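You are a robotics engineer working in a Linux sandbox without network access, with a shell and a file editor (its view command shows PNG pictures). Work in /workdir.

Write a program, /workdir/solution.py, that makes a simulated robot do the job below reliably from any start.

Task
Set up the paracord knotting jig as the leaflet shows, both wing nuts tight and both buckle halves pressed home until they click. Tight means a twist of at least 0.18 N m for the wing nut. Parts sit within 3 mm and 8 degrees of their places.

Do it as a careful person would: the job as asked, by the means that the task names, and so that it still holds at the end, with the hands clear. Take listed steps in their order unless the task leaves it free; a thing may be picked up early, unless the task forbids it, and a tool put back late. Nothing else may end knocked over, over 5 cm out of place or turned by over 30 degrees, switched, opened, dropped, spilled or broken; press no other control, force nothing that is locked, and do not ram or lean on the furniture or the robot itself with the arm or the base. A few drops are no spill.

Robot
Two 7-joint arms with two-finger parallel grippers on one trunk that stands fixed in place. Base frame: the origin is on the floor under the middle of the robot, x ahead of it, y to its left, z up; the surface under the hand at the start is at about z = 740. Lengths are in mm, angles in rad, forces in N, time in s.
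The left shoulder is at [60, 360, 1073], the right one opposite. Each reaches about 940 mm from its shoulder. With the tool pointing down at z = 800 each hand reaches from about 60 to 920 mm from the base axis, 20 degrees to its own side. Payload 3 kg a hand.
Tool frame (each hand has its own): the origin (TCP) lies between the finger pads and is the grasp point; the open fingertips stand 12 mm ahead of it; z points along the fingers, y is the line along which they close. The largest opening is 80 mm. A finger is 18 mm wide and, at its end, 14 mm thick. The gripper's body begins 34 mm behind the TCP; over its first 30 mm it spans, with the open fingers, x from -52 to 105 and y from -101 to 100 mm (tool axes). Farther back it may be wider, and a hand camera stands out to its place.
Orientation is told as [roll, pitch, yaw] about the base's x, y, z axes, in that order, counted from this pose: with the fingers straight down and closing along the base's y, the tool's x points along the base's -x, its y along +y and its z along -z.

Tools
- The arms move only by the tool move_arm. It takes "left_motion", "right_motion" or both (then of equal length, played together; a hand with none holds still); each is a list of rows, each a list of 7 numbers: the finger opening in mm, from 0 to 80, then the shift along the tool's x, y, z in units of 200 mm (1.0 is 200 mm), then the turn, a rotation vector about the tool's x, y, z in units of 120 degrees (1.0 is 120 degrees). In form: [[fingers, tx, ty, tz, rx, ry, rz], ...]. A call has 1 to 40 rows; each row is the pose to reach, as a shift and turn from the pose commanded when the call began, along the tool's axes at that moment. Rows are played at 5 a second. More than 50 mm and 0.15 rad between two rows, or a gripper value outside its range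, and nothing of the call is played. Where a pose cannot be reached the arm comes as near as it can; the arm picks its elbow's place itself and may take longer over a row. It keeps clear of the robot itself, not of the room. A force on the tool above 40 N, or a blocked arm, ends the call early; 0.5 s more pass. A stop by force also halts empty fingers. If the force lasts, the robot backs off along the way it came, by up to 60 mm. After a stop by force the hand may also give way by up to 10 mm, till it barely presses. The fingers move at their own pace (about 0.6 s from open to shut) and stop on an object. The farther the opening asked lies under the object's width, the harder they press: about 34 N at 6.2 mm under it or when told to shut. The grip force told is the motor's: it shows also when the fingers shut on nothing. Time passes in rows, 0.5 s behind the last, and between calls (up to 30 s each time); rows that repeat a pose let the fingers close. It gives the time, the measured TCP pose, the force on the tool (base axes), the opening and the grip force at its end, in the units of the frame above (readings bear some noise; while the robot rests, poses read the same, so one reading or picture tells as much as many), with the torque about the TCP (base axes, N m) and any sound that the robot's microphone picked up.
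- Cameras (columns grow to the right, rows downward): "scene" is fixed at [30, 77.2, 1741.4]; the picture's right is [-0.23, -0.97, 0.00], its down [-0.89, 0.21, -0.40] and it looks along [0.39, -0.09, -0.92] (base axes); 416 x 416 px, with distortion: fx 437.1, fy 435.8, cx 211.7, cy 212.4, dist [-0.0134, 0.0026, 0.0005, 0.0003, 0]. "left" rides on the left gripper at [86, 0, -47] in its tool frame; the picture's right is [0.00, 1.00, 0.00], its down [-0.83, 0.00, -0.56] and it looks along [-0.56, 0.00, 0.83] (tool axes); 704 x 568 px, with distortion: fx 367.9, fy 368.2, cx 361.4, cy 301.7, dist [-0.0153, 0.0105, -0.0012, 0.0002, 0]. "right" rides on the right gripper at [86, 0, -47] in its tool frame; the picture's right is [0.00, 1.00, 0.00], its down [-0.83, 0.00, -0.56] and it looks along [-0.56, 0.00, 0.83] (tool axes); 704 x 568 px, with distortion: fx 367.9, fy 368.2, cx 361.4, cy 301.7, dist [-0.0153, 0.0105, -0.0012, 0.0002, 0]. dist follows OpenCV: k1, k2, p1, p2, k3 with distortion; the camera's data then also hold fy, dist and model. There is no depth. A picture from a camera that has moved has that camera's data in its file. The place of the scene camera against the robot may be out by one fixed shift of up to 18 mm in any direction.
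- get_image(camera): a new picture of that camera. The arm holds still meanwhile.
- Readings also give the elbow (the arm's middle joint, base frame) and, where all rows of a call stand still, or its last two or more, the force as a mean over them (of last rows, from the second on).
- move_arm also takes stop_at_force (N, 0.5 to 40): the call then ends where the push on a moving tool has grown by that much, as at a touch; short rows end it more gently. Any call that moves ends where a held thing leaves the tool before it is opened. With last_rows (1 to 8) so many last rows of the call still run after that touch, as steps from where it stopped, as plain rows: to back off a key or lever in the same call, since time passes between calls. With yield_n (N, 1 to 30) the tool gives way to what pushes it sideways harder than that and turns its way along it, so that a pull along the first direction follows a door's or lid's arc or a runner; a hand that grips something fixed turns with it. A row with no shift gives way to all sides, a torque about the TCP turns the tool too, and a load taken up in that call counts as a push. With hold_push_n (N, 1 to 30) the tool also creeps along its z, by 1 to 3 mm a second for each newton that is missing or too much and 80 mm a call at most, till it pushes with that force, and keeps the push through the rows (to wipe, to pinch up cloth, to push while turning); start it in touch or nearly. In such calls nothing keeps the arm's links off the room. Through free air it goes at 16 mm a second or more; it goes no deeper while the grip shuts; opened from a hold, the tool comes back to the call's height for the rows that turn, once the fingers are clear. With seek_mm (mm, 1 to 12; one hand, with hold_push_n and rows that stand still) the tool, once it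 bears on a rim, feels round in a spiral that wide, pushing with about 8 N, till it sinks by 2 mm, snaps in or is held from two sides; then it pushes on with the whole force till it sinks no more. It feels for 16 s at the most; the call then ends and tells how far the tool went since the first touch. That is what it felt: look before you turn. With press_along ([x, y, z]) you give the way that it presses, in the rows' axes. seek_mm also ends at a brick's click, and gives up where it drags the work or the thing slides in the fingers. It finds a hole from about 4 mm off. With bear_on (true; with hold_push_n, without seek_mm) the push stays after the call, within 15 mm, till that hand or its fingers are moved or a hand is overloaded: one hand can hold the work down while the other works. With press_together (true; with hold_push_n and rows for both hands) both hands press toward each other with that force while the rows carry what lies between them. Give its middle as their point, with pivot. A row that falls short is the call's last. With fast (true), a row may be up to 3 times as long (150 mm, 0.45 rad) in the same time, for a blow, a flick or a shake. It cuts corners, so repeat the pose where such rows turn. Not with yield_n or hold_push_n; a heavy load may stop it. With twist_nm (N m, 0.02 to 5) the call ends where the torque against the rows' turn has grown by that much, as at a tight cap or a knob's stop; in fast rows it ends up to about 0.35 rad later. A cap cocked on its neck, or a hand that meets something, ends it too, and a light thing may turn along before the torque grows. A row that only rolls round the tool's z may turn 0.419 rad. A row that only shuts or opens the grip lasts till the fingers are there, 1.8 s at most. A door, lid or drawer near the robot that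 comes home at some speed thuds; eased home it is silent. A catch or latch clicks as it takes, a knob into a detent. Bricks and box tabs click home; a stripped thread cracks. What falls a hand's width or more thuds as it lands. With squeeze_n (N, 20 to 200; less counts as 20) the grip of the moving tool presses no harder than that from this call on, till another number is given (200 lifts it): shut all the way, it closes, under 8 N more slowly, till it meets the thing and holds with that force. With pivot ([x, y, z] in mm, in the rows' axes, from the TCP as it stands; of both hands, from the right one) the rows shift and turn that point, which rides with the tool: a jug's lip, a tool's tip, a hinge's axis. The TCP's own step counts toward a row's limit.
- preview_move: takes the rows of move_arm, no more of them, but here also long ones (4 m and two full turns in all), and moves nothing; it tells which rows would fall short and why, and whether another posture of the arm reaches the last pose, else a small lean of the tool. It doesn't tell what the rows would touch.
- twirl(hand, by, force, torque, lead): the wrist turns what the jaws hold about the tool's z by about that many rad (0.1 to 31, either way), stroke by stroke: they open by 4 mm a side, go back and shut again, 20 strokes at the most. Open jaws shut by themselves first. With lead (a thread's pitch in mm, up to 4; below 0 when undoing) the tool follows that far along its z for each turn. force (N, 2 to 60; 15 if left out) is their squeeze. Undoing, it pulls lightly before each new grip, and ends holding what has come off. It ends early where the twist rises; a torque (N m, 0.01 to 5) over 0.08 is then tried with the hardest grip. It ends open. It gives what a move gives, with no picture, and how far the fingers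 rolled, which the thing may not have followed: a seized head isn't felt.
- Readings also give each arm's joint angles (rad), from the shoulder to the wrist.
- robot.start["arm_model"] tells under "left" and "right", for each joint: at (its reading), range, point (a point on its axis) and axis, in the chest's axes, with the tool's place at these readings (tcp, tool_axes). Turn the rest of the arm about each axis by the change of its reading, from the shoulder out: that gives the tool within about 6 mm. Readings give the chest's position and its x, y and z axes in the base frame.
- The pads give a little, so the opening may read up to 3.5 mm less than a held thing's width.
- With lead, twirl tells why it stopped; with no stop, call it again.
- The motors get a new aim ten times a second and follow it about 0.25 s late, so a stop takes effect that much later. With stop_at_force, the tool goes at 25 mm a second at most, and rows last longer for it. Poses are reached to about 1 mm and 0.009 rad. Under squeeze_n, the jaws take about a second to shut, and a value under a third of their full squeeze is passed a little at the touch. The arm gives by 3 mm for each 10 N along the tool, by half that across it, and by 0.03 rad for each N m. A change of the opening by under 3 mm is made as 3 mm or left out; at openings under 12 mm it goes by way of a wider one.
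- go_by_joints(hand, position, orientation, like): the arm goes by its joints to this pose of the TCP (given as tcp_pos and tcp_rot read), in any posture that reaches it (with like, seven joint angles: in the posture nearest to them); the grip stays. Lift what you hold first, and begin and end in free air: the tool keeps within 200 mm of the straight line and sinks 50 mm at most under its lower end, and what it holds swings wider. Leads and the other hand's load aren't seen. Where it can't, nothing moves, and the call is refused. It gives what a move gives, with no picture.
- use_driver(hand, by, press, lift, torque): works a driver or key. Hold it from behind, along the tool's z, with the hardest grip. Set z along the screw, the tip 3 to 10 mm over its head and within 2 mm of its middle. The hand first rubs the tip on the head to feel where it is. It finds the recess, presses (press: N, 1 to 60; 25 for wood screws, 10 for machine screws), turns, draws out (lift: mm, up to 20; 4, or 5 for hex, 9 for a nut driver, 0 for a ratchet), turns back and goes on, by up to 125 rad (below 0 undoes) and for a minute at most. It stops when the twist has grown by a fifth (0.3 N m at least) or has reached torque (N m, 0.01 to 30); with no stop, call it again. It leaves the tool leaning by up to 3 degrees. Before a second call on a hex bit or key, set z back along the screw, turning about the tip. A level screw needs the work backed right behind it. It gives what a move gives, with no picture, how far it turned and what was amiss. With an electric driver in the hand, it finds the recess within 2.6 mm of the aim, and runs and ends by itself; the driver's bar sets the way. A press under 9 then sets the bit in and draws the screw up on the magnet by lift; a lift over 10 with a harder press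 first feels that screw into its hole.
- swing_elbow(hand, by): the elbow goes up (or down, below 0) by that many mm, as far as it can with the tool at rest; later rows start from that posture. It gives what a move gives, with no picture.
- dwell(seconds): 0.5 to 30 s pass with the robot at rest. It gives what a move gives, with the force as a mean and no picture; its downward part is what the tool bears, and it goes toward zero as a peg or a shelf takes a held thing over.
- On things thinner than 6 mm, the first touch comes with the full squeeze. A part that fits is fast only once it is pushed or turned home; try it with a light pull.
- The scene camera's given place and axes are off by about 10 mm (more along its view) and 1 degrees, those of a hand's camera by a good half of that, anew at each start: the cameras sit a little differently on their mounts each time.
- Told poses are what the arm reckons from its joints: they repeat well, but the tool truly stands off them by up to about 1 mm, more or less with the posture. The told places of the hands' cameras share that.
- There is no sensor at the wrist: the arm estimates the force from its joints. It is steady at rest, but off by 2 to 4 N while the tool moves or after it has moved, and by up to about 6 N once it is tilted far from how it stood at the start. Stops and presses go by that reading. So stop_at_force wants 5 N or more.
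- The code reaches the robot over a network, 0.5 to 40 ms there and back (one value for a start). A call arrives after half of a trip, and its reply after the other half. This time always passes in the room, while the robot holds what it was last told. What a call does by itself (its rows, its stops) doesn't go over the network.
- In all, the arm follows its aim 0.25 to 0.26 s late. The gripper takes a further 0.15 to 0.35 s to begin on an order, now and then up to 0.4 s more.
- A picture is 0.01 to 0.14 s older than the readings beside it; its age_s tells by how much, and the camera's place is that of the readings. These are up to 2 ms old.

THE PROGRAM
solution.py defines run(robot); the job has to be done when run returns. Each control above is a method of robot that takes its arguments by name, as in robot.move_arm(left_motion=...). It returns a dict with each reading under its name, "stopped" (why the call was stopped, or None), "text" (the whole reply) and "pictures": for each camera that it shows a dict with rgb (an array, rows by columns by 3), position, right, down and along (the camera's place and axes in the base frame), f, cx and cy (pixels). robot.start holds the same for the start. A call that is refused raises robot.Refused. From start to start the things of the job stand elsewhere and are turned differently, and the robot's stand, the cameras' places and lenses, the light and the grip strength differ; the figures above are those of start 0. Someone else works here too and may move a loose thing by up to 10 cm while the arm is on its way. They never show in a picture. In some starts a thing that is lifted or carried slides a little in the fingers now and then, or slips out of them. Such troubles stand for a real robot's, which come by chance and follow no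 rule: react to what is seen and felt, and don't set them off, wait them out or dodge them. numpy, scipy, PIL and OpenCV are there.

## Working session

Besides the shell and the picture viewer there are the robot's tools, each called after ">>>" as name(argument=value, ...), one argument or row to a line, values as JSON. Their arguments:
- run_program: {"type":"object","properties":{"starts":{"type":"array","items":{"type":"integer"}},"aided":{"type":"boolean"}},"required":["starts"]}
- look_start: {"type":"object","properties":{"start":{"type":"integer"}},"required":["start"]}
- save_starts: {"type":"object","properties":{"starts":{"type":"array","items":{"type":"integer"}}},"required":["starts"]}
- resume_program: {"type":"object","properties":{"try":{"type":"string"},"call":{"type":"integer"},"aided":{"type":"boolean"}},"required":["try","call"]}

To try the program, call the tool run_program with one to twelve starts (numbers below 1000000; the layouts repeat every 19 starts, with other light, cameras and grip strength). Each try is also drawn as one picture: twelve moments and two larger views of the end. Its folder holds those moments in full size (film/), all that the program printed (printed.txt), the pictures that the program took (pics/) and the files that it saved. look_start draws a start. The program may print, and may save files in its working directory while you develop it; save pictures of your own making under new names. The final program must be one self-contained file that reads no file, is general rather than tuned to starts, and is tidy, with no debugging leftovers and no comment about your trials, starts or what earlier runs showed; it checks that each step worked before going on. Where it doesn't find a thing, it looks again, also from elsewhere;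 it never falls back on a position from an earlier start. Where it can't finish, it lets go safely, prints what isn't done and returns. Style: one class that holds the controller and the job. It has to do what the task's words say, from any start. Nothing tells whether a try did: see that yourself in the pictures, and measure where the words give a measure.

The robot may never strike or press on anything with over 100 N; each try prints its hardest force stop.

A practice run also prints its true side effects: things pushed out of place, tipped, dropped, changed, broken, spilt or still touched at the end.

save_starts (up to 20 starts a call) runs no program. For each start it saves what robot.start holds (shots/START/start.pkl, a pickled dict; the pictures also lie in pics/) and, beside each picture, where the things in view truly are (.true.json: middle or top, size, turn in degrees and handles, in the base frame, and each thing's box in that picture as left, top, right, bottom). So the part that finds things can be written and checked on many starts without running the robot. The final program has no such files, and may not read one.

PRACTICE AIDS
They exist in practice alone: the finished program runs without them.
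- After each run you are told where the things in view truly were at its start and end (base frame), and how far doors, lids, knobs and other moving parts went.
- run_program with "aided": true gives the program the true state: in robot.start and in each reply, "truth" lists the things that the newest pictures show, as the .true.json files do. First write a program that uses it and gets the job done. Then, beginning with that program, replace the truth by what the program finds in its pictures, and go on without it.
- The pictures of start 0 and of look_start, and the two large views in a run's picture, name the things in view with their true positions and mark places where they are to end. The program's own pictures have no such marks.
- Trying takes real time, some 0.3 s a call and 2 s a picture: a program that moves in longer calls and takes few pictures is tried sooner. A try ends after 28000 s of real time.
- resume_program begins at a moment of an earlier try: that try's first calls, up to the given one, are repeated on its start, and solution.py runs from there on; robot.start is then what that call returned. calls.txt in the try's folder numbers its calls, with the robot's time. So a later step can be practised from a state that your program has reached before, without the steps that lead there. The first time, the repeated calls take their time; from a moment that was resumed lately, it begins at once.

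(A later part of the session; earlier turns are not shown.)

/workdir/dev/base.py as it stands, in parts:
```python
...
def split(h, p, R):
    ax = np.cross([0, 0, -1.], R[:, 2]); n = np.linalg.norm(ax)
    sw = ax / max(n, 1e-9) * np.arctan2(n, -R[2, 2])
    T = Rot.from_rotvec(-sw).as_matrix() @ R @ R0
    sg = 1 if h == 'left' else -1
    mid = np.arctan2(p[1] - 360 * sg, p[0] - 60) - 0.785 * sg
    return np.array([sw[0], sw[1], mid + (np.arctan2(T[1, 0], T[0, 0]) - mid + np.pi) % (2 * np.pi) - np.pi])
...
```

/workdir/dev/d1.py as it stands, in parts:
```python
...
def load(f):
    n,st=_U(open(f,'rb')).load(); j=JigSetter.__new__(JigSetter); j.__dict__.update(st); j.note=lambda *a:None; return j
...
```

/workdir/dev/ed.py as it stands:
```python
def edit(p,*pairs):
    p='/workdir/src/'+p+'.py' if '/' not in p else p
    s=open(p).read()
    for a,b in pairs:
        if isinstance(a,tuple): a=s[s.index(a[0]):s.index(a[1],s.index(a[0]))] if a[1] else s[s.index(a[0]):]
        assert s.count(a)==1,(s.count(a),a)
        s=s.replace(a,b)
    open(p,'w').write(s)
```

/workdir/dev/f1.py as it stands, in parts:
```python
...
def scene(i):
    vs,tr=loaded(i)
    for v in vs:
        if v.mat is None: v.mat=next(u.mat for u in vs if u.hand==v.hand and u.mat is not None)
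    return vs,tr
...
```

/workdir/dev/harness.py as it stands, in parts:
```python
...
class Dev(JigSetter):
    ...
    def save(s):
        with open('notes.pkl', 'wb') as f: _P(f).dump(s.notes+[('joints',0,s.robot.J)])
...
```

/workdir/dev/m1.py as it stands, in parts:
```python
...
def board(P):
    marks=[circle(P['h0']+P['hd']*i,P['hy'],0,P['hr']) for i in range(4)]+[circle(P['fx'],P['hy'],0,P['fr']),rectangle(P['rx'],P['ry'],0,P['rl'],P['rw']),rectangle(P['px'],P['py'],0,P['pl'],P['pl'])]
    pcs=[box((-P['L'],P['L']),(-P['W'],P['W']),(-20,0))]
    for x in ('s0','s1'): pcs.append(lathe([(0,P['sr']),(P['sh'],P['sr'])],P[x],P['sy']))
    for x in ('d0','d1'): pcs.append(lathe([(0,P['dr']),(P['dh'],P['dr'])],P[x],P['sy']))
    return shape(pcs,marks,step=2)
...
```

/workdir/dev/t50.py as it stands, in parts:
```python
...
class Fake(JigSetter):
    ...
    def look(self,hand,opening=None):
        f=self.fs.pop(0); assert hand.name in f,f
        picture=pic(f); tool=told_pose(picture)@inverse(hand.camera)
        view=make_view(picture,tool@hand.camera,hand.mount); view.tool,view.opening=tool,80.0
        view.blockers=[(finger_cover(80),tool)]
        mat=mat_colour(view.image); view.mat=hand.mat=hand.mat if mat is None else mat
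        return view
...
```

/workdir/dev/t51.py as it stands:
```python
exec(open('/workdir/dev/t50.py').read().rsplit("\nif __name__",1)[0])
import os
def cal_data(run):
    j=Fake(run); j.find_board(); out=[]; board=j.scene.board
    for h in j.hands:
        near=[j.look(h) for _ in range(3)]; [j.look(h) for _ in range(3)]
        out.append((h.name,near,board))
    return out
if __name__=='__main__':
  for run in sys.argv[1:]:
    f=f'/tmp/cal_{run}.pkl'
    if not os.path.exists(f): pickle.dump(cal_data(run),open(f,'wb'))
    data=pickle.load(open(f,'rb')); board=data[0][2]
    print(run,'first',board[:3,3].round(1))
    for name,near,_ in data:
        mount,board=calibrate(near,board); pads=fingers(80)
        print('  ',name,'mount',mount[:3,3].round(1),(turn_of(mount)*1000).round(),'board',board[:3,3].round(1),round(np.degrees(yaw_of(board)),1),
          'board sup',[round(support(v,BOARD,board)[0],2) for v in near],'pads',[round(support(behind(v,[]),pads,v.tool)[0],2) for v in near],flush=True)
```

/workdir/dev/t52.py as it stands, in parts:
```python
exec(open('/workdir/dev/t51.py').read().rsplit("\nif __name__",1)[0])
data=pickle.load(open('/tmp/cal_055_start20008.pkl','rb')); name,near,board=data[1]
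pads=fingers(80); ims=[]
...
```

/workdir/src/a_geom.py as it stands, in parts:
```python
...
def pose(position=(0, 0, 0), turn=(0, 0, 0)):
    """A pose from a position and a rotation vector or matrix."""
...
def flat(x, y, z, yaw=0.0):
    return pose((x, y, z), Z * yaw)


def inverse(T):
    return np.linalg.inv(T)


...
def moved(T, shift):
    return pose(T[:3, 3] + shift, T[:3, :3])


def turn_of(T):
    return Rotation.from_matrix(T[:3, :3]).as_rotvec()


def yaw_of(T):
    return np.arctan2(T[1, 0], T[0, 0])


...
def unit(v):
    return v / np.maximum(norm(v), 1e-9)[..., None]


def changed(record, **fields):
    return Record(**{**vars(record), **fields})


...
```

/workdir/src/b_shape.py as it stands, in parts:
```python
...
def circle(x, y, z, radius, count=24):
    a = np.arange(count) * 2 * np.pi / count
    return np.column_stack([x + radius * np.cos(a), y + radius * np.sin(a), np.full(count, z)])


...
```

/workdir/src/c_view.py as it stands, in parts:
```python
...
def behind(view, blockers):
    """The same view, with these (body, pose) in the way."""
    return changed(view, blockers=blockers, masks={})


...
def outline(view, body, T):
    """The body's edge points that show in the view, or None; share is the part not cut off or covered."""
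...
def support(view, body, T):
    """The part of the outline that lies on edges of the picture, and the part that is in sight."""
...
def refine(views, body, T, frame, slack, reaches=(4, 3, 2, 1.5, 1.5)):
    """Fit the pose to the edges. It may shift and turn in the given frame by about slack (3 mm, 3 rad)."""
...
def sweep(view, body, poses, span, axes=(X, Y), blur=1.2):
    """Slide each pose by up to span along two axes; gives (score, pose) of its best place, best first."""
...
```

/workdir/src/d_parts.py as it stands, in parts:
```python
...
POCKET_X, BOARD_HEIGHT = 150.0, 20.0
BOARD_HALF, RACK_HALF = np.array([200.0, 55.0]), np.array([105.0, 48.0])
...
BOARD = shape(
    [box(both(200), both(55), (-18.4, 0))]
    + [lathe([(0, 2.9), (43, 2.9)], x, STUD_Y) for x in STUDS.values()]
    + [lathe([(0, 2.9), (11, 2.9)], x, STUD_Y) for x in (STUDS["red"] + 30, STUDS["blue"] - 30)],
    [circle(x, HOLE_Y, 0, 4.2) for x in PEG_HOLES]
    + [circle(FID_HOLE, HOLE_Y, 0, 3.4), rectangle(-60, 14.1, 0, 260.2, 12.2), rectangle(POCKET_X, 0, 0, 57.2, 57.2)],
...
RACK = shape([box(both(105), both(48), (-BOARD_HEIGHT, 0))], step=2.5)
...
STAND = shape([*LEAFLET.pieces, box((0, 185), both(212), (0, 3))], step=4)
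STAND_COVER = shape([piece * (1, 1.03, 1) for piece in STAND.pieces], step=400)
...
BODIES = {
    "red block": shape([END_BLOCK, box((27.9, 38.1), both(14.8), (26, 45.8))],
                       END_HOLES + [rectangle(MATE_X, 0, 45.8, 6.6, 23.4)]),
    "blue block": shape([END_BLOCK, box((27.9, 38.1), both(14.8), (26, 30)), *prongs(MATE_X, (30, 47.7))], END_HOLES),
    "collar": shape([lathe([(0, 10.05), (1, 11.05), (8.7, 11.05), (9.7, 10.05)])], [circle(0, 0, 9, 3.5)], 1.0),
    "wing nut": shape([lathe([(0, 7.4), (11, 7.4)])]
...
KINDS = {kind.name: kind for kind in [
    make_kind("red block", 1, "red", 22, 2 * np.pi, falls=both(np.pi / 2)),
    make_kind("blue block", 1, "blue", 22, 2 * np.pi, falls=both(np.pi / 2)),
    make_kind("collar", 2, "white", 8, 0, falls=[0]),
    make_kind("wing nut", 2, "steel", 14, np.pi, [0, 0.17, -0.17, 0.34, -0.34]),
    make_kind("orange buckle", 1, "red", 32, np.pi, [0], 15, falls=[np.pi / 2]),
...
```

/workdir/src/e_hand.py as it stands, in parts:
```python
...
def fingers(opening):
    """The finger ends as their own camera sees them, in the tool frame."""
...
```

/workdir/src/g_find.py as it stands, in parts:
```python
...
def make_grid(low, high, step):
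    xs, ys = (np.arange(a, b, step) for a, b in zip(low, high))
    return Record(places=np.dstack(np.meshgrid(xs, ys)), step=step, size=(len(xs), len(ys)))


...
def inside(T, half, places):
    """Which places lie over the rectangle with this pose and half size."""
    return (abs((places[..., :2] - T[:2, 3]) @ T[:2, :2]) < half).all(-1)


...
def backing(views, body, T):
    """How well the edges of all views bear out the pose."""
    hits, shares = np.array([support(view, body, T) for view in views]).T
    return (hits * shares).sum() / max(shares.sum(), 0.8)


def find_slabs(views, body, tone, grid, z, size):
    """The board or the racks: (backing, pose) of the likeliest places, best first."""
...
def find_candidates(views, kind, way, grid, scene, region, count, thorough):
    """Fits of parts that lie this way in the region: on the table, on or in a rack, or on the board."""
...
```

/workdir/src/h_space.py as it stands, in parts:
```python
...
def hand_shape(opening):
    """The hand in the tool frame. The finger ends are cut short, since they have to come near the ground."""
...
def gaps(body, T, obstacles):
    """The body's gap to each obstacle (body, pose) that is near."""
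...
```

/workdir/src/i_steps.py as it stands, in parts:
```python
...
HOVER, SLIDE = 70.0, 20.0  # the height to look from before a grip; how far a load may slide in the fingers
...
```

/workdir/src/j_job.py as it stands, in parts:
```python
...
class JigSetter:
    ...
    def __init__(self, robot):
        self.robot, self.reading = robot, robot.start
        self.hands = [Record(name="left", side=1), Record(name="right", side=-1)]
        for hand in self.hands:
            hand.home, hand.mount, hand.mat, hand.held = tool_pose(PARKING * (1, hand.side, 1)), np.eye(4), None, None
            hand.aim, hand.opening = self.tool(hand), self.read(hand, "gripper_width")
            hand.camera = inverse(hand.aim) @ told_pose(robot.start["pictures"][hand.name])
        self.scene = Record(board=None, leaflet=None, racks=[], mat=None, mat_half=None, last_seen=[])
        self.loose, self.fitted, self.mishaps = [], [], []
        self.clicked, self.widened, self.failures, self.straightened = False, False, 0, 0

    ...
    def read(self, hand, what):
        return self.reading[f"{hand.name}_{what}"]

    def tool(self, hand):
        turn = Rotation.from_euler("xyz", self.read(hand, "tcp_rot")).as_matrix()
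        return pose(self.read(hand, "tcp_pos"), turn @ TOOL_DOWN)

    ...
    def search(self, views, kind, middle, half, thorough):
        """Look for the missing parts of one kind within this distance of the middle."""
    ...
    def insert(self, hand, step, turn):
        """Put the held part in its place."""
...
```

View /workdir/dev/v/a.png

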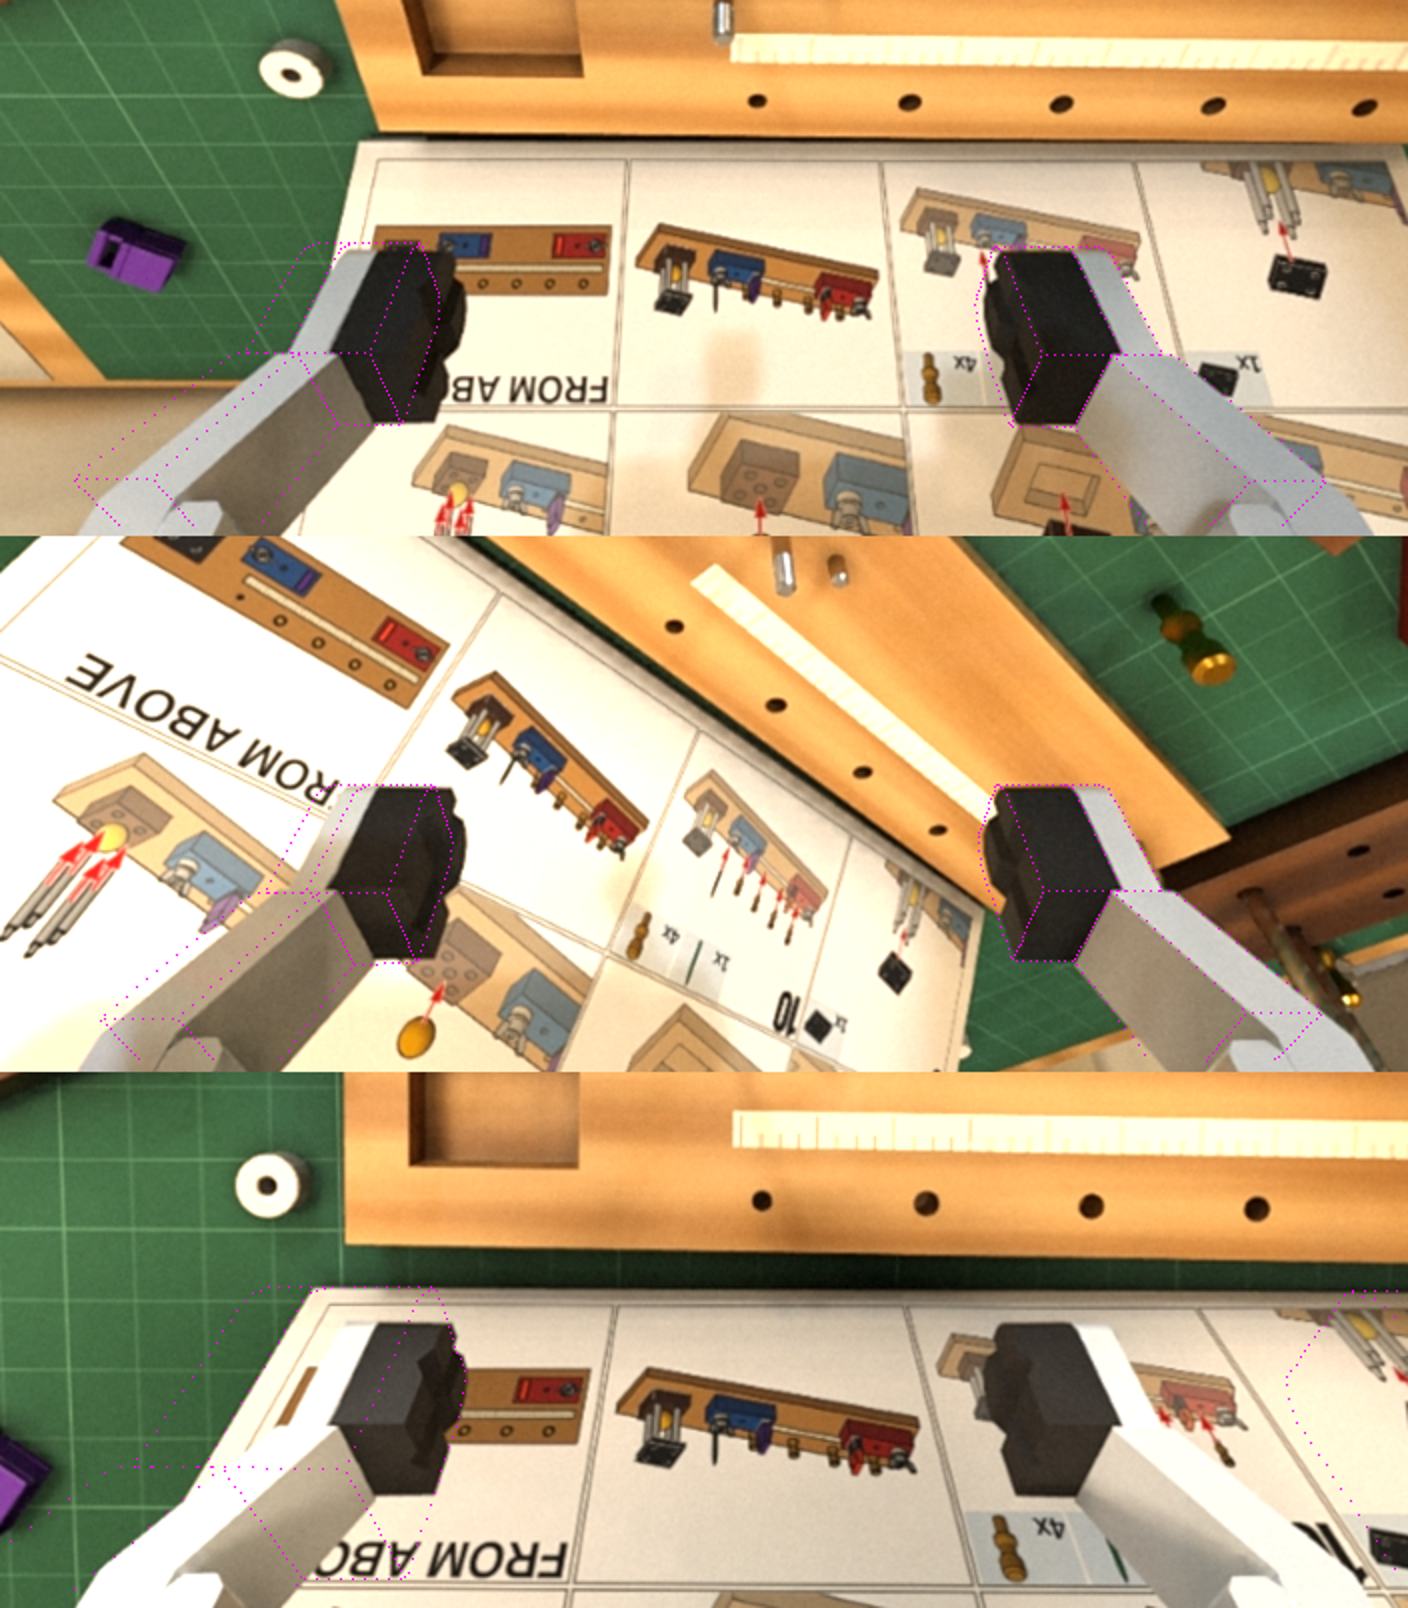

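```bash
cd /workdir && cat > dev/t53.py <<'EOF'
exec(open('/workdir/dev/t51.py').read().rsplit("\nif __name__",1)[0])
data=pickle.load(open('/tmp/cal_055_start20008.pkl','rb')); name,near,board=data[1]
def seat2(view,opening=80):
    pads, bare = fingers(opening), changed(view, blockers=[], camera=view.told)
    right, down, _ = view.told[:3, :3].T
    sight = unit(view.tool[:3, 3] - view.told[:3, 3])
    tries = [moved(view.tool, sight * depth) for depth in np.arange(-24, 50.1, 1.2)]
    sw=sweep(bare, pads, tries, 24, (right, down), 2.0)
    print([(round(s,2),(inverse(view.told)@T-inverse(view.told)@view.tool)[:3,3].round().tolist()) for s,T in sw[:5]])
    seats = [refine([bare], pads, T, T, [3] * 3 + [0.01] * 3, (5, 4, 3, 2, 1.5)) for _, T in sw[:8]]
    seat = max(seats, key=lambda T: support(bare, pads, T)[0])
    return inverse(view.told) @ view.tool @ inverse(seat) @ view.told
for v in near:
    m=seat2(v); print(m[:3,3].round(1),(turn_of(m)*1000).round(),[round(support(changed(u,blockers=[],camera=u.told@m),fingers(80),u.tool)[0],2) for u in near])
st=pickle.load(open('shots/20008/start.pkl','rb')); print(st['right_gripper_width'],{k:v for k,v in st['pictures']['right'].items() if k!='rgb'})
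print((inverse(near[0].tool)@near[0].told).round(2))
EOF
export OMP_NUM_THREADS=1 OPENBLAS_NUM_THREADS=1; python dev/t53.py | sed 's/np.float64//g'
```

```text
[((0.55), [1.0, 3.0, 25.0]), ((0.54), [1.0, 3.0, 24.0]), ((0.48), [1.0, 3.0, 23.0]), ((0.47), [1.0, 3.0, 26.0]), ((0.39), [4.0, 5.0, 30.0])]
[ -1.4  -2.1 -24.7] [8. 0. 0.] [(0.58), (0.6), (0.53)]
[((0.56), [1.0, 3.0, 25.0]), ((0.54), [1.0, 3.0, 24.0]), ((0.49), [1.0, 3.0, 26.0]), ((0.47), [1.0, 3.0, 23.0]), ((0.4), [4.0, 5.0, 29.0])]
[ -1.   -2.  -24.8] [ 9. -3.  2.] [(0.57), (0.6), (0.53)]
[((0.53), [1.0, 3.0, 25.0]), ((0.51), [1.0, 2.0, 24.0]), ((0.45), [1.0, 3.0, 26.0]), ((0.44), [1.0, 3.0, 23.0]), ((0.36), [4.0, 5.0, 29.0])]
[ -1.1  -1.8 -24.9] [10. -2.  1.] [(0.58), (0.6), (0.54)]
80.2 {'position': array([ 403.3,  -42.4, 1057.9]), 'right': array([-2.4e-03,  1.0e+00, -3.0e-04]), 'down': array([0.8268, 0.0021, 0.5626]), 'along': array([ 0.5626,  0.0011, -0.8268]), 'f': 367.9, 'cx': 361.4, 'cy': 301.7, 'fy': 368.2, 'dist': array([-0.0153,  0.0105, -0.0012,  0.0002,  0.    ]), 'model': 'radial', 'age_s': 0.029}
[[  0.    -0.83  -0.56  79.8 ]
 [  1.     0.     0.     1.  ]
 [  0.    -0.56   0.83 -38.4 ]
 [  0.     0.     0.     1.  ]]
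```

```bash
cd /workdir && cat > dev/pre.py <<'EOF'
import glob,json,sys
for run in sys.argv[1:]:
    fs=sorted(glob.glob(f'/workdir/runs/{run}/pics/*.json'),key=lambda f:int(f.split('/')[-1].split('_')[0]))[17:]
    P=[(f.split('/')[-1][:-5],json.load(open(f))['position']) for f in fs]
    hi=[p[2]>1000 for _,p in P]
    print(run)
    for i in range(1,len(P)-4):
        if all(hi[i:i+4]) and not hi[i-1]: print('   before',[n for n,_ in P[max(0,i-3):i]],'survey',P[i][0],'after',[n for n,_ in P[i+8:i+11]])
EOF
python dev/pre.py 055_start200{01,03,04,07,10,11,12}
```

```text
055_start20001
   before ['224_right', '242_right', '246_right'] survey 266_left after ['306_left', '315_left', '324_left']
   before ['782_right', '791_right', '795_right'] survey 814_left after ['852_left', '864_left', '873_left']
055_start20003
   before ['114_left', '124_left', '133_right'] survey 149_left after ['187_right', '197_right', '204_right']
   before ['800_left', '809_left', '816_left'] survey 826_left after ['865_left', '874_left', '881_left']
055_start20004
   before ['419_right', '444_right', '449_right'] survey 469_left after ['506_right', '515_right', '530_left']
   before ['860_right', '872_right', '886_right'] survey 901_left after ['940_left', '949_left', '963_right']
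055_start20007
   before ['076_right', '087_right'] survey 106_left after ['145_right', '164_left', '168_left']
   before ['136_right', '140_right', '145_right'] survey 164_left after ['205_left', '215_left', '225_left']
055_start20010
   before ['692_right', '701_right', '705_right'] survey 724_left after ['760_right', '775_left', '779_left']
   before ['751_right', '755_right', '760_right'] survey 775_left after ['814_left', '823_left', '830_left']
055_start20011
   before ['493_left', '505_left', '512_right'] survey 526_left after ['563_right', '581_left', '590_left']
   before ['864_left', '871_left', '878_right'] survey 891_left after ['927_right', '939_left', '943_left']
   before ['919_right', '923_right', '927_right'] survey 939_left after ['975_right', '984_right', '991_right']
055_start20012
   before ['136_left', '146_left', '150_left'] survey 167_left after ['208_left', '218_left', '226_left']
   before ['383_left', '401_left', '405_left'] survey 426_left after ['462_right', '472_right', '479_right']
   before ['636_left', '644_right', '654_right'] survey 698_left after ['737_left', '746_left', '757_left']
```

```bash
cd /workdir && cat > dev/sheet2.py <<'EOF'
import sys,glob
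from PIL import Image, ImageDraw
items=sys.argv[1:]
W,H=470,379; C=4
sheet=Image.new('RGB',(W*C,H*((len(items)+C-1)//C)))
for i,it in enumerate(items):
    r,n=it.split(':'); f=glob.glob(f'/workdir/runs/*_start{r}/pics/{int(n):03d}_*.png')[0]
    im=Image.open(f).convert('RGB').resize((W,H),Image.LANCZOS)
    ImageDraw.Draw(im).text((4,4),r+' '+f.split('/')[-1],fill='yellow')
    sheet.paste(im,(i%C*W,i//C*H))
sheet.save('/workdir/dev/v/a.png')
EOF
python dev/sheet2.py 20007:76 20007:87 20007:145 20007:205 20011:878 20011:927 20011:975 20011:984 20012:636 20012:644 20012:654 20012:737; sed -n '80,104p' runs/055_start20007/calls.txt | tr '\n' ';'; echo;  sed -n '618,672p' runs/055_start20012/calls.txt | tr '\n' ';'
```

```text
80 156.4 s move_arm;81 158.9 s move_arm;82 159.0 s preview_move;83 164.0 s move_arm;84 164.7 s go_by_joints;85 164.8 s preview_move;86 168.3 s move_arm;87 169.3 s move_arm;88 169.3 s get_image;89 169.4 s preview_move;90 171.5 s move_arm;91 172.4 s move_arm;92 172.4 s get_image;93 172.5 s preview_move;94 174.2 s move_arm;95 175.1 s move_arm;96 175.1 s get_image;97 175.3 s preview_move;98 177.6 s move_arm;99 178.5 s move_arm;100 178.5 s get_image;101 179.0 s preview_move;102 182.5 s move_arm;103 183.3 s go_by_joints;104 183.4 s preview_move;
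618 1087.4 s move_arm;619 1088.5 s move_arm;620 1089.6 s move_arm;621 1090.7 s move_arm;622 1091.8 s move_arm;623 1093.0 s move_arm;624 1094.0 s move_arm;625 1095.2 s move_arm;626 1096.3 s move_arm;627 1097.4 s move_arm;628 1098.5 s move_arm;629 1099.7 s move_arm;630 1100.9 s move_arm;631 1102.0 s move_arm;632 1103.1 s move_arm;633 1104.2 s move_arm;634 1105.5 s move_arm;635 1106.6 s move_arm;636 1107.3 s move_arm;637 1108.6 s move_arm;638 1111.1 s move_arm;639 1111.2 s preview_move;640 1114.7 s move_arm;641 1116.0 s go_by_joints;642 1116.1 s preview_move;643 1119.2 s move_arm;644 1121.7 s move_arm;645 1121.7 s get_image;646 1121.8 s preview_move;647 1124.1 s move_arm;648 1125.0 s move_arm;649 1125.0 s get_image;650 1125.1 s preview_move;651 1126.8 s move_arm;652 1127.7 s move_arm;653 1127.7 s get_image;654 1127.8 s preview_move;655 1130.1 s move_arm;656 1131.0 s move_arm;657 1131.0 s get_image;658 1131.7 s preview_move;659 1135.0 s move_arm;660 1135.7 s go_by_joints;661 1135.8 s preview_move;662 1139.1 s move_arm;663 1141.2 s move_arm;664 1141.2 s get_image;665 1141.3 s preview_move;666 1143.4 s move_arm;667 1144.3 s move_arm;668 1144.3 s get_image;669 1144.4 s preview_move;670 1146.1 s move_arm;671 1147.0 s move_arm;672 1147.0 s get_image;
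```

View /workdir/dev/v/a.png

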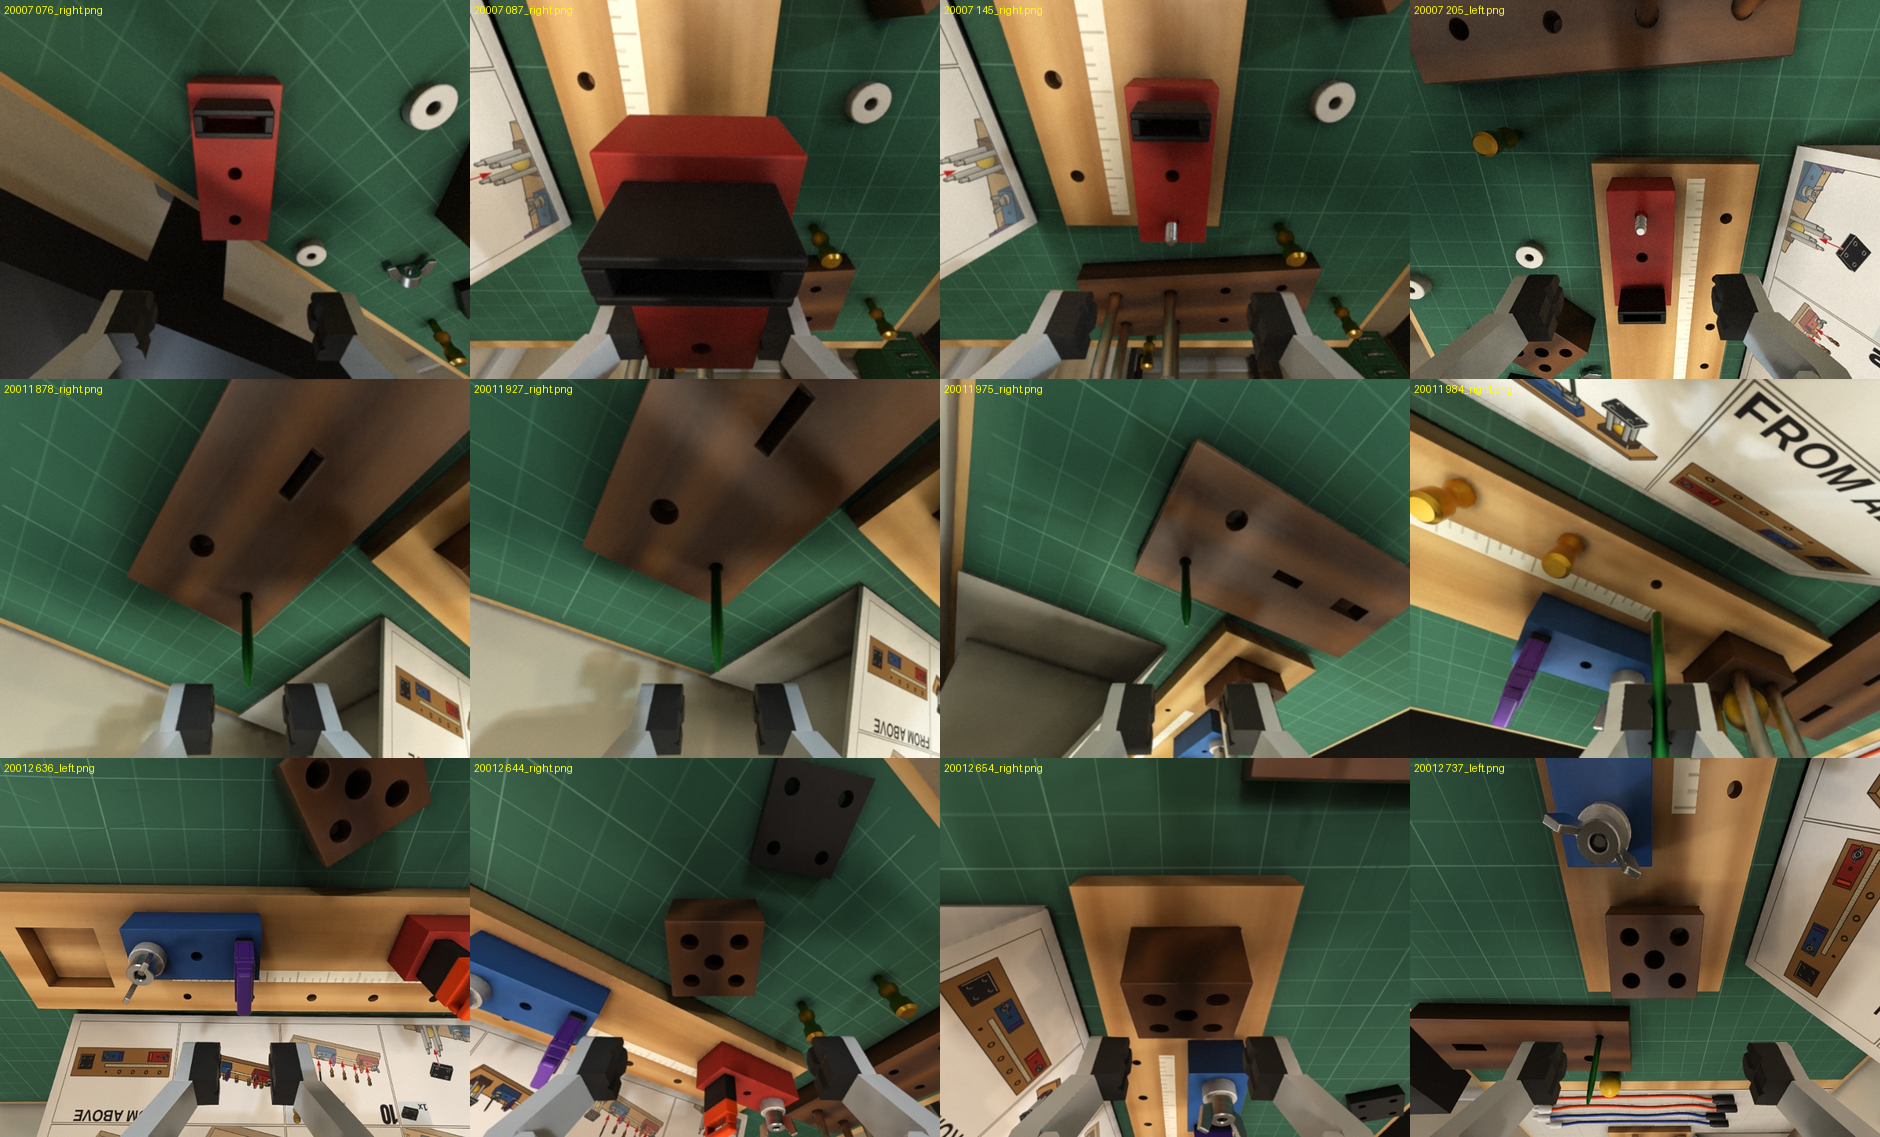

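```bash
cd /workdir && cat > dev/t54.py <<'EOF'
exec(open('/workdir/dev/t50.py').read().rsplit("\nif __name__",1)[0])
run='055_start20011'; scene,views,ms=pickle.load(open(f'/tmp/sv_{run}.pkl','rb')); j=Fake(run); j.scene=scene
for h,(m,mat) in zip(j.hands,ms): h.mount,h.mat=m,mat
print('leaflet',scene.leaflet[:3,3].round(1),np.degrees(yaw_of(scene.leaflet)).round(1),'board',scene.board[:3,3].round(1))
ims=[]
for n in (878,927,975):
    j.fs=glob.glob(f'runs/{run}/pics/{n}_*.png'); v=j.look(j.hands[1]); T=v.tool
    tgt=moved(T,-HOVER*unit(Z-T[2,1]*T[:3,1]))
    print(n,T[:3,3].round(),T[:3,2].round(2),np.degrees(yaw_of(T)).round(), 'stand gap',[gaps(hand_shape(16),moved(tgt,Z*h),[(STAND,scene.leaflet)]).min().round(1) for h in (0,10,20,30,70)],
      'spacer',gaps(hand_shape(16),tgt,[(BODIES['spacer'],scene.board@flat(POCKET_X,0,-14+16+82.7))]).min().round(1))
    im=v.image.astype(np.uint8).copy(); l=outline(behind(v,[]),STAND,scene.leaflet)
    if l:
      for p in l.pixels: cv2.circle(im,(int(p[0]),int(p[1])),1,(255,0,255),-1)
    ims.append(im)
Image.fromarray(np.hstack(ims)).save('dev/v/a.png')
EOF
export OMP_NUM_THREADS=1 OPENBLAS_NUM_THREADS=1; python dev/t54.py | sed 's/np.float64//g'; ls runs/055_start20011/film
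```

```text
leaflet [640.6  43.8 740. ] 1.2 board [559.9 -25.5 760.2]
878 [ 672. -277.  846.] [-0.  0. -1.] -142.0 stand gap [(42.9), (42.9), (42.9), (42.9), (45.9)] spacer 10.9
927 [ 678. -272.  845.] [ 0.14  0.11 -0.98] -143.0 stand gap [(43.9), (42.7), (42.7), (41.4), (48.3)] spacer 10.1
975 [ 680. -271.  871.] [-0. -0. -1.] -60.0 stand gap [(18.2), (18.2), (18.2), (18.2), (18.3)] spacer 55.5
00_0s.png
01_34s.png
02_117s.png
03_173s.png
04_273s.png
05_384s.png
06_614s.png
07_857s.png
08_1059s.png
09_1239s.png
10_1531s.png
11_1709s.png
```

View /workdir/dev/v/a.png

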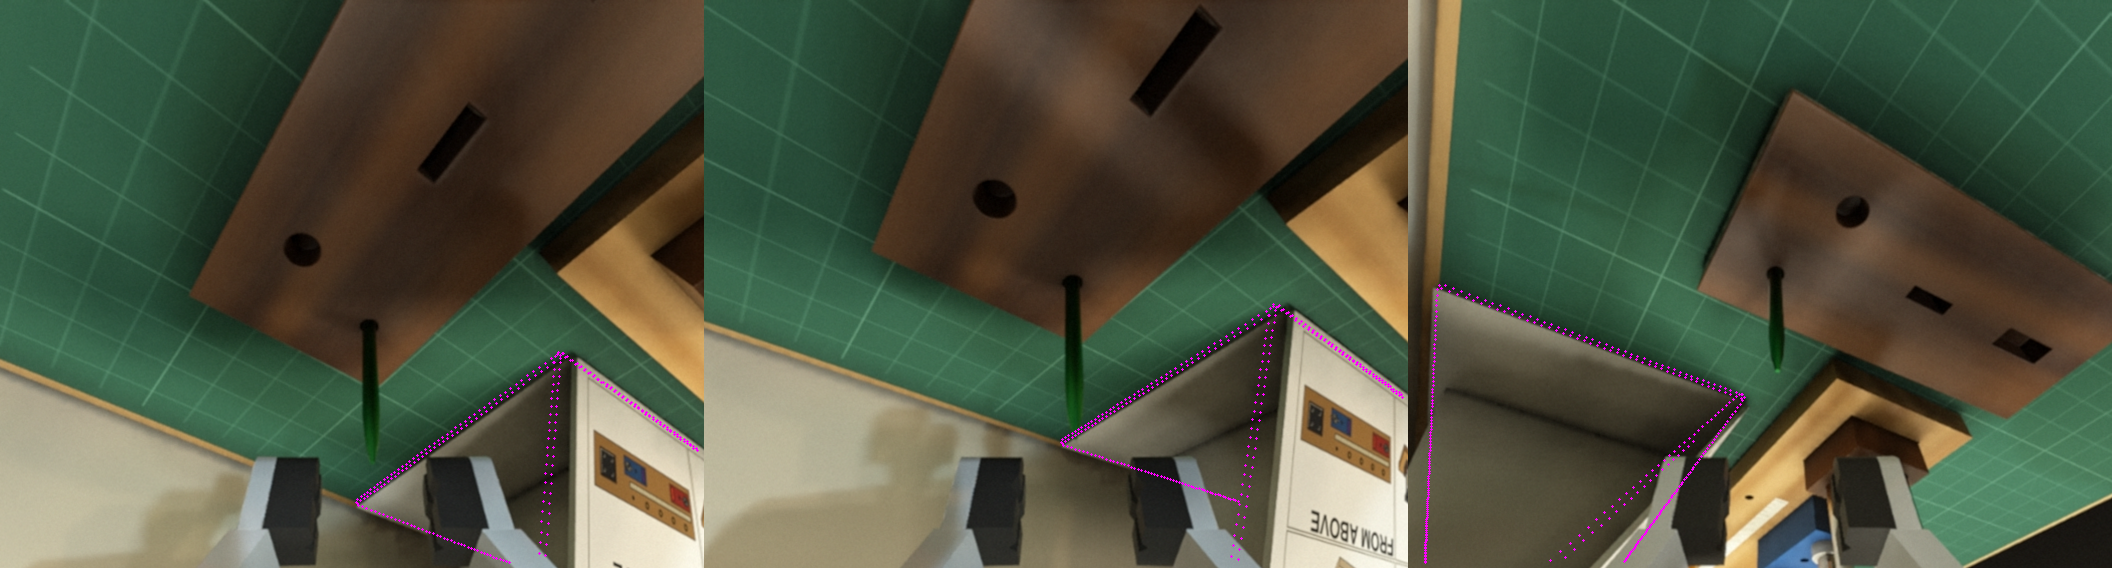

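```bash
cd /workdir && cat > dev/t55.py <<'EOF'
exec(open('/workdir/dev/t50.py').read().rsplit("\nif __name__",1)[0])
run='055_start20011'; scene,views,ms=pickle.load(open(f'/tmp/sv_{run}.pkl','rb')); j=Fake(run); j.scene=scene
for h,(m,mat) in zip(j.hands,ms): h.mount,h.mat=m,mat
allf=list(j.fs)
for n in (526,891,939):
    i=[k for k,f in enumerate(allf) if f.split('/')[-1].startswith(f'{n}_')][0]; j.fs=allf[i:i+8]
    vs=[j.look(h) for h in j.hands for _ in range(4)]; j.failures=1; j.loose=[]
    for v in vs: v.blockers.append((STAND_COVER,scene.leaflet))
    middle=scene.board[:2,3]
    racks = find_slabs(vs, RACK, "dark wood", make_grid(middle - (330, 520), middle + (280, 520), 4), scene.board[2, 3], 2 * RACK_HALF)
    print(n,'racks',[(round(s,2),T[:2,3].round(),round(np.degrees(yaw_of(T)))) for s,T in racks]); scene.racks=[T for s,T in racks[:2] if s>0.42]
    kind=KINDS['fid']; grid=make_grid(middle-(330,520),middle+(330,520),2); region=inside(scene.mat, scene.mat_half + 70, grid.places)
    for way in kind.rests:
        for f in find_candidates(vs,kind,way,grid,scene,region,3,False):
            if f.score>0.2: print('   ',way.upright,way.seat,round(f.score,2),f.pose[:3,3].round(),f.pose[:3,2].round(2))
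    for th in (False,True):
        j.search(vs,kind,middle,(330,520),th); print('  thorough',th,[(p.way.upright,p.way.seat,round(p.score,2),p.pose[:3,3].round(),p.pose[:3,2].round(2)) for p in j.loose])
EOF
export OMP_NUM_THREADS=1 OPENBLAS_NUM_THREADS=1; python dev/t55.py | sed 's/np.float64//g; s/array//g'
```

```text
526 racks [((0.67), ([ 608., -295.]), 2), ((0.66), ([485., 275.]), 180), ((0.12), ([306., -75.]), 39), ((0.11), ([ 554., -134.]), -67)]
    True 15 0.3 [ 680. -272.  745.] [0. 0. 1.]
    True 15 0.26 [ 682. -270.  745.] [0. 0. 1.]
    True 0.0 0.21 [ 669. -280.  760.] [0. 0. 1.]
    False 0.0 0.22 [417.  81. 743.] [0.24 0.97 0.  ]
    False 0.0 0.34 [ 654. -292.  763.] [0.79 0.61 0.  ]
  thorough False []
  thorough True [(True, 15, (0.37), ([ 671., -279.,  745.]), ([0., 0., 1.]))]
891 racks [((0.7), ([485., 275.]), 180), ((0.65), ([ 608., -295.]), 2), ((0.34), ([569.,  68.]), 90), ((0.06), ([ 731., -476.]), -33)]
    True 15 0.22 [ 681. -271.  745.] [0. 0. 1.]
    True 15 0.27 [ 682. -270.  745.] [0. 0. 1.]
    False 0.0 0.21 [ 663. -286.  763.] [0.78 0.62 0.  ]
  thorough False []
  thorough True []
939 racks [((0.74), ([485., 275.]), 180), ((0.69), ([ 608., -295.]), -178), ((0.36), ([569.,  67.]), -90), ((0.11), ([ 571., -133.]), 58)]
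    True 15 0.74 [ 682. -270.  745.] [0. 0. 1.]
    True 15 0.36 [ 679. -266.  745.] [0. 0. 1.]
    True 15 0.5 [ 685. -274.  745.] [0. 0. 1.]
    True 15 0.74 [ 682. -270.  745.] [0. 0. 1.]
    True 0.0 0.31 [ 680. -268.  760.] [0. 0. 1.]
    True 0.0 0.41 [ 679. -266.  760.] [0. 0. 1.]
    False 0.0 0.45 [ 689. -279.  743.] [ 0.61 -0.8   0.  ]
    False 0.0 0.42 [ 679. -266.  763.] [ 0.61 -0.79  0.  ]
    False 0.0 0.31 [ 701. -295.  743.] [ 0.61 -0.79  0.  ]
  thorough False [(True, 15, (0.74), ([ 682., -270.,  745.]), ([0., 0., 1.]))]
  thorough True [(True, 15, (0.74), ([ 682., -270.,  745.]), ([0., 0., 1.]))]
```

```bash
cd /workdir && rm -rf /tmp/src_bak5 && cp -r src /tmp/src_bak5 && grep -n "self.note(" src/j_job.py | sed -n 1,12p; python - <<'EOF'
import sys; sys.path.insert(0,'dev')
from ed import edit
edit('e_hand',
 ("for depth in np.arange(-24, 24.1, 1.2)]","for depth in np.arange(-33, 45, 1.2)]"),
 ("sweep(bare, pads, tries, 18, (right, down), 2.0)","sweep(bare, pads, tries, 24, (right, down), 2.0)"),
 ('''    """The camera's true seat on its mount and the board's pose, from views of the board and the open fingers."""''',
  '''    """The camera's true seat on its mount and the board's pose, from views of the board and the open fingers.

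    Before them it gives how well the views bear them out."""'''),
 ('''    for view in views:
        view.camera = view.told @ mount
    return mount, board
''','''    for view in views + bare:
        view.camera = view.told @ mount
    pads_shown = np.mean([support(view, pads, view.tool)[0] for view in bare])
    return min(pads_shown, backing(views, BOARD, board)), mount, board
'''))
EOF
grep -n "def get_bearings" -A22 src/j_job.py; grep -n "for part in former" -B12 -A6 src/j_job.py; grep -n "put.part = \|self.loose.append(Record" src/j_job.py; grep -ln "calibrate(" dev/*.py src/*.py
```

```text
189:            self.note("found", score, backing(views, LEAFLET, scene.leaflet), scene.leaflet[:3, 3])
276:                self.note("place", kind.name, fit.score, (fit.pose - T)[:3, 3])
290:        self.note("confirm", fit.score, (fit.pose - part.pose)[:2, 3], fit.way is part.way)
328:        self.note("load", max(scores), inverse(tool) @ fit @ inverse(held.pose), depth)
345:        self.note("board", score, inverse(known) @ fit)
360:        self.note("base", score, inverse(T @ step.place) @ fit @ step.place, view)
380:        self.note("shows", part.kind.name, score, share, inverse(part.pose) @ fit, view)
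578:            self.note("touch", self.tool(hand)[2, 3] - target[2, 3])
599:            self.note("width", self.read(hand, "gripper_width"), hand.held.width, self.tool(hand)[:3, 3])
639:            self.note("width", self.read(hand, "gripper_width"), hand.held.width, self.tool(hand)[:3, 3])
676:            self.note("mouth", stopped, self.tool(hand)[2, 3] - target[2, 3])
686:            self.note("lower", short, (inverse(target) @ self.tool(hand))[:3, 3])
194:    def get_bearings(self):
195-        """Gauge both cameras on the board, and find everything on the bench."""
196-        scene, views = self.scene, self.find_board()
197-        for hand, first in zip(self.hands, list(views)):
198-            self.park(self.other(hand))
199-            spot = scene.board[:3, 3] + Y * hand.side * 70
200-            near = [self.look_at(hand, spot, 220, *angles) for angles in ((0, 0), (0.8, 0), (0, -0.55))]
201-            hand.mount, scene.board = calibrate(near, scene.board)
202-            first.camera = first.told @ hand.mount
203-            views += self.survey_side(hand)
204-        scene.leaflet = find_leaflet(views, scene.board)
205-        grid = make_grid(scene.board[:2, 3] - (450, 650), scene.board[:2, 3] + (450, 650), 4)
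206-        scene.mat, scene.mat_half = find_mat(views, grid, TABLE)
207-        self.take_stock(views)
208-
209-    def survey_side(self, hand):
210-        """Pictures from above of the hand's half of the bench: after a failure more, and from other places."""
211-        views, shift = [], (0, -35, 15, -70)[self.failures % 4]
212-        for x, y in [(-130, 40), (-130, 300), (60, 330)] + [(20, 60)] * bool(self.failures):
213-            place = self.scene.board[:2, 3] + (x + shift, hand.side * (y - shift))
214-            self.travel(hand, into_reach(hand.side, tool_pose((*place, 970), lean=-0.42)))
215-            views.append(self.look(hand, 80))
216-        return views
224-                           scene.board[2, 3], 2 * RACK_HALF)
225-        scene.racks = [T for score, T in racks[:2] if score > 0.42]
226-        former, self.loose = self.loose, []
227-        if self.failures:
228-            self.search_places(views)
229-        for name in SEARCH_ORDER:
230-            self.search(views, KINDS[name], middle, (330, 520), False)
231-        wanted = [step.kind.name for step in self.open_steps()[:1] if self.failures]
232-        self.loose = [part for part in self.loose
233-                      if part.kind.name not in wanted or part.score > 0.56 or part.way.seat]
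234-        for name in sorted(SEARCH_ORDER, key=wanted.count):
235-            self.search(views, KINDS[name], middle, (330, 520), True)
236:        for part in former:  # one that did not show this time gets a closer look later
237-            if self.missing(part.kind) and not overlaps(part, self.loose):
238-                self.loose.append(part)
239-
240-    def missing(self, kind):
241-        held = [hand.held for hand in self.hands if hand.held]
242-        return kind.count - sum(part.kind is kind for part in self.loose + self.fitted + held)
514:                    put.part = Record(kind=kind, way=way, pose=T)
840:        self.loose.append(Record(kind=fid.kind, way=fid.kind.rests[0], pose=self.scene.board @ fit))
dev/c3.py
dev/t51.py
src/e_hand.py
src/j_job.py
```

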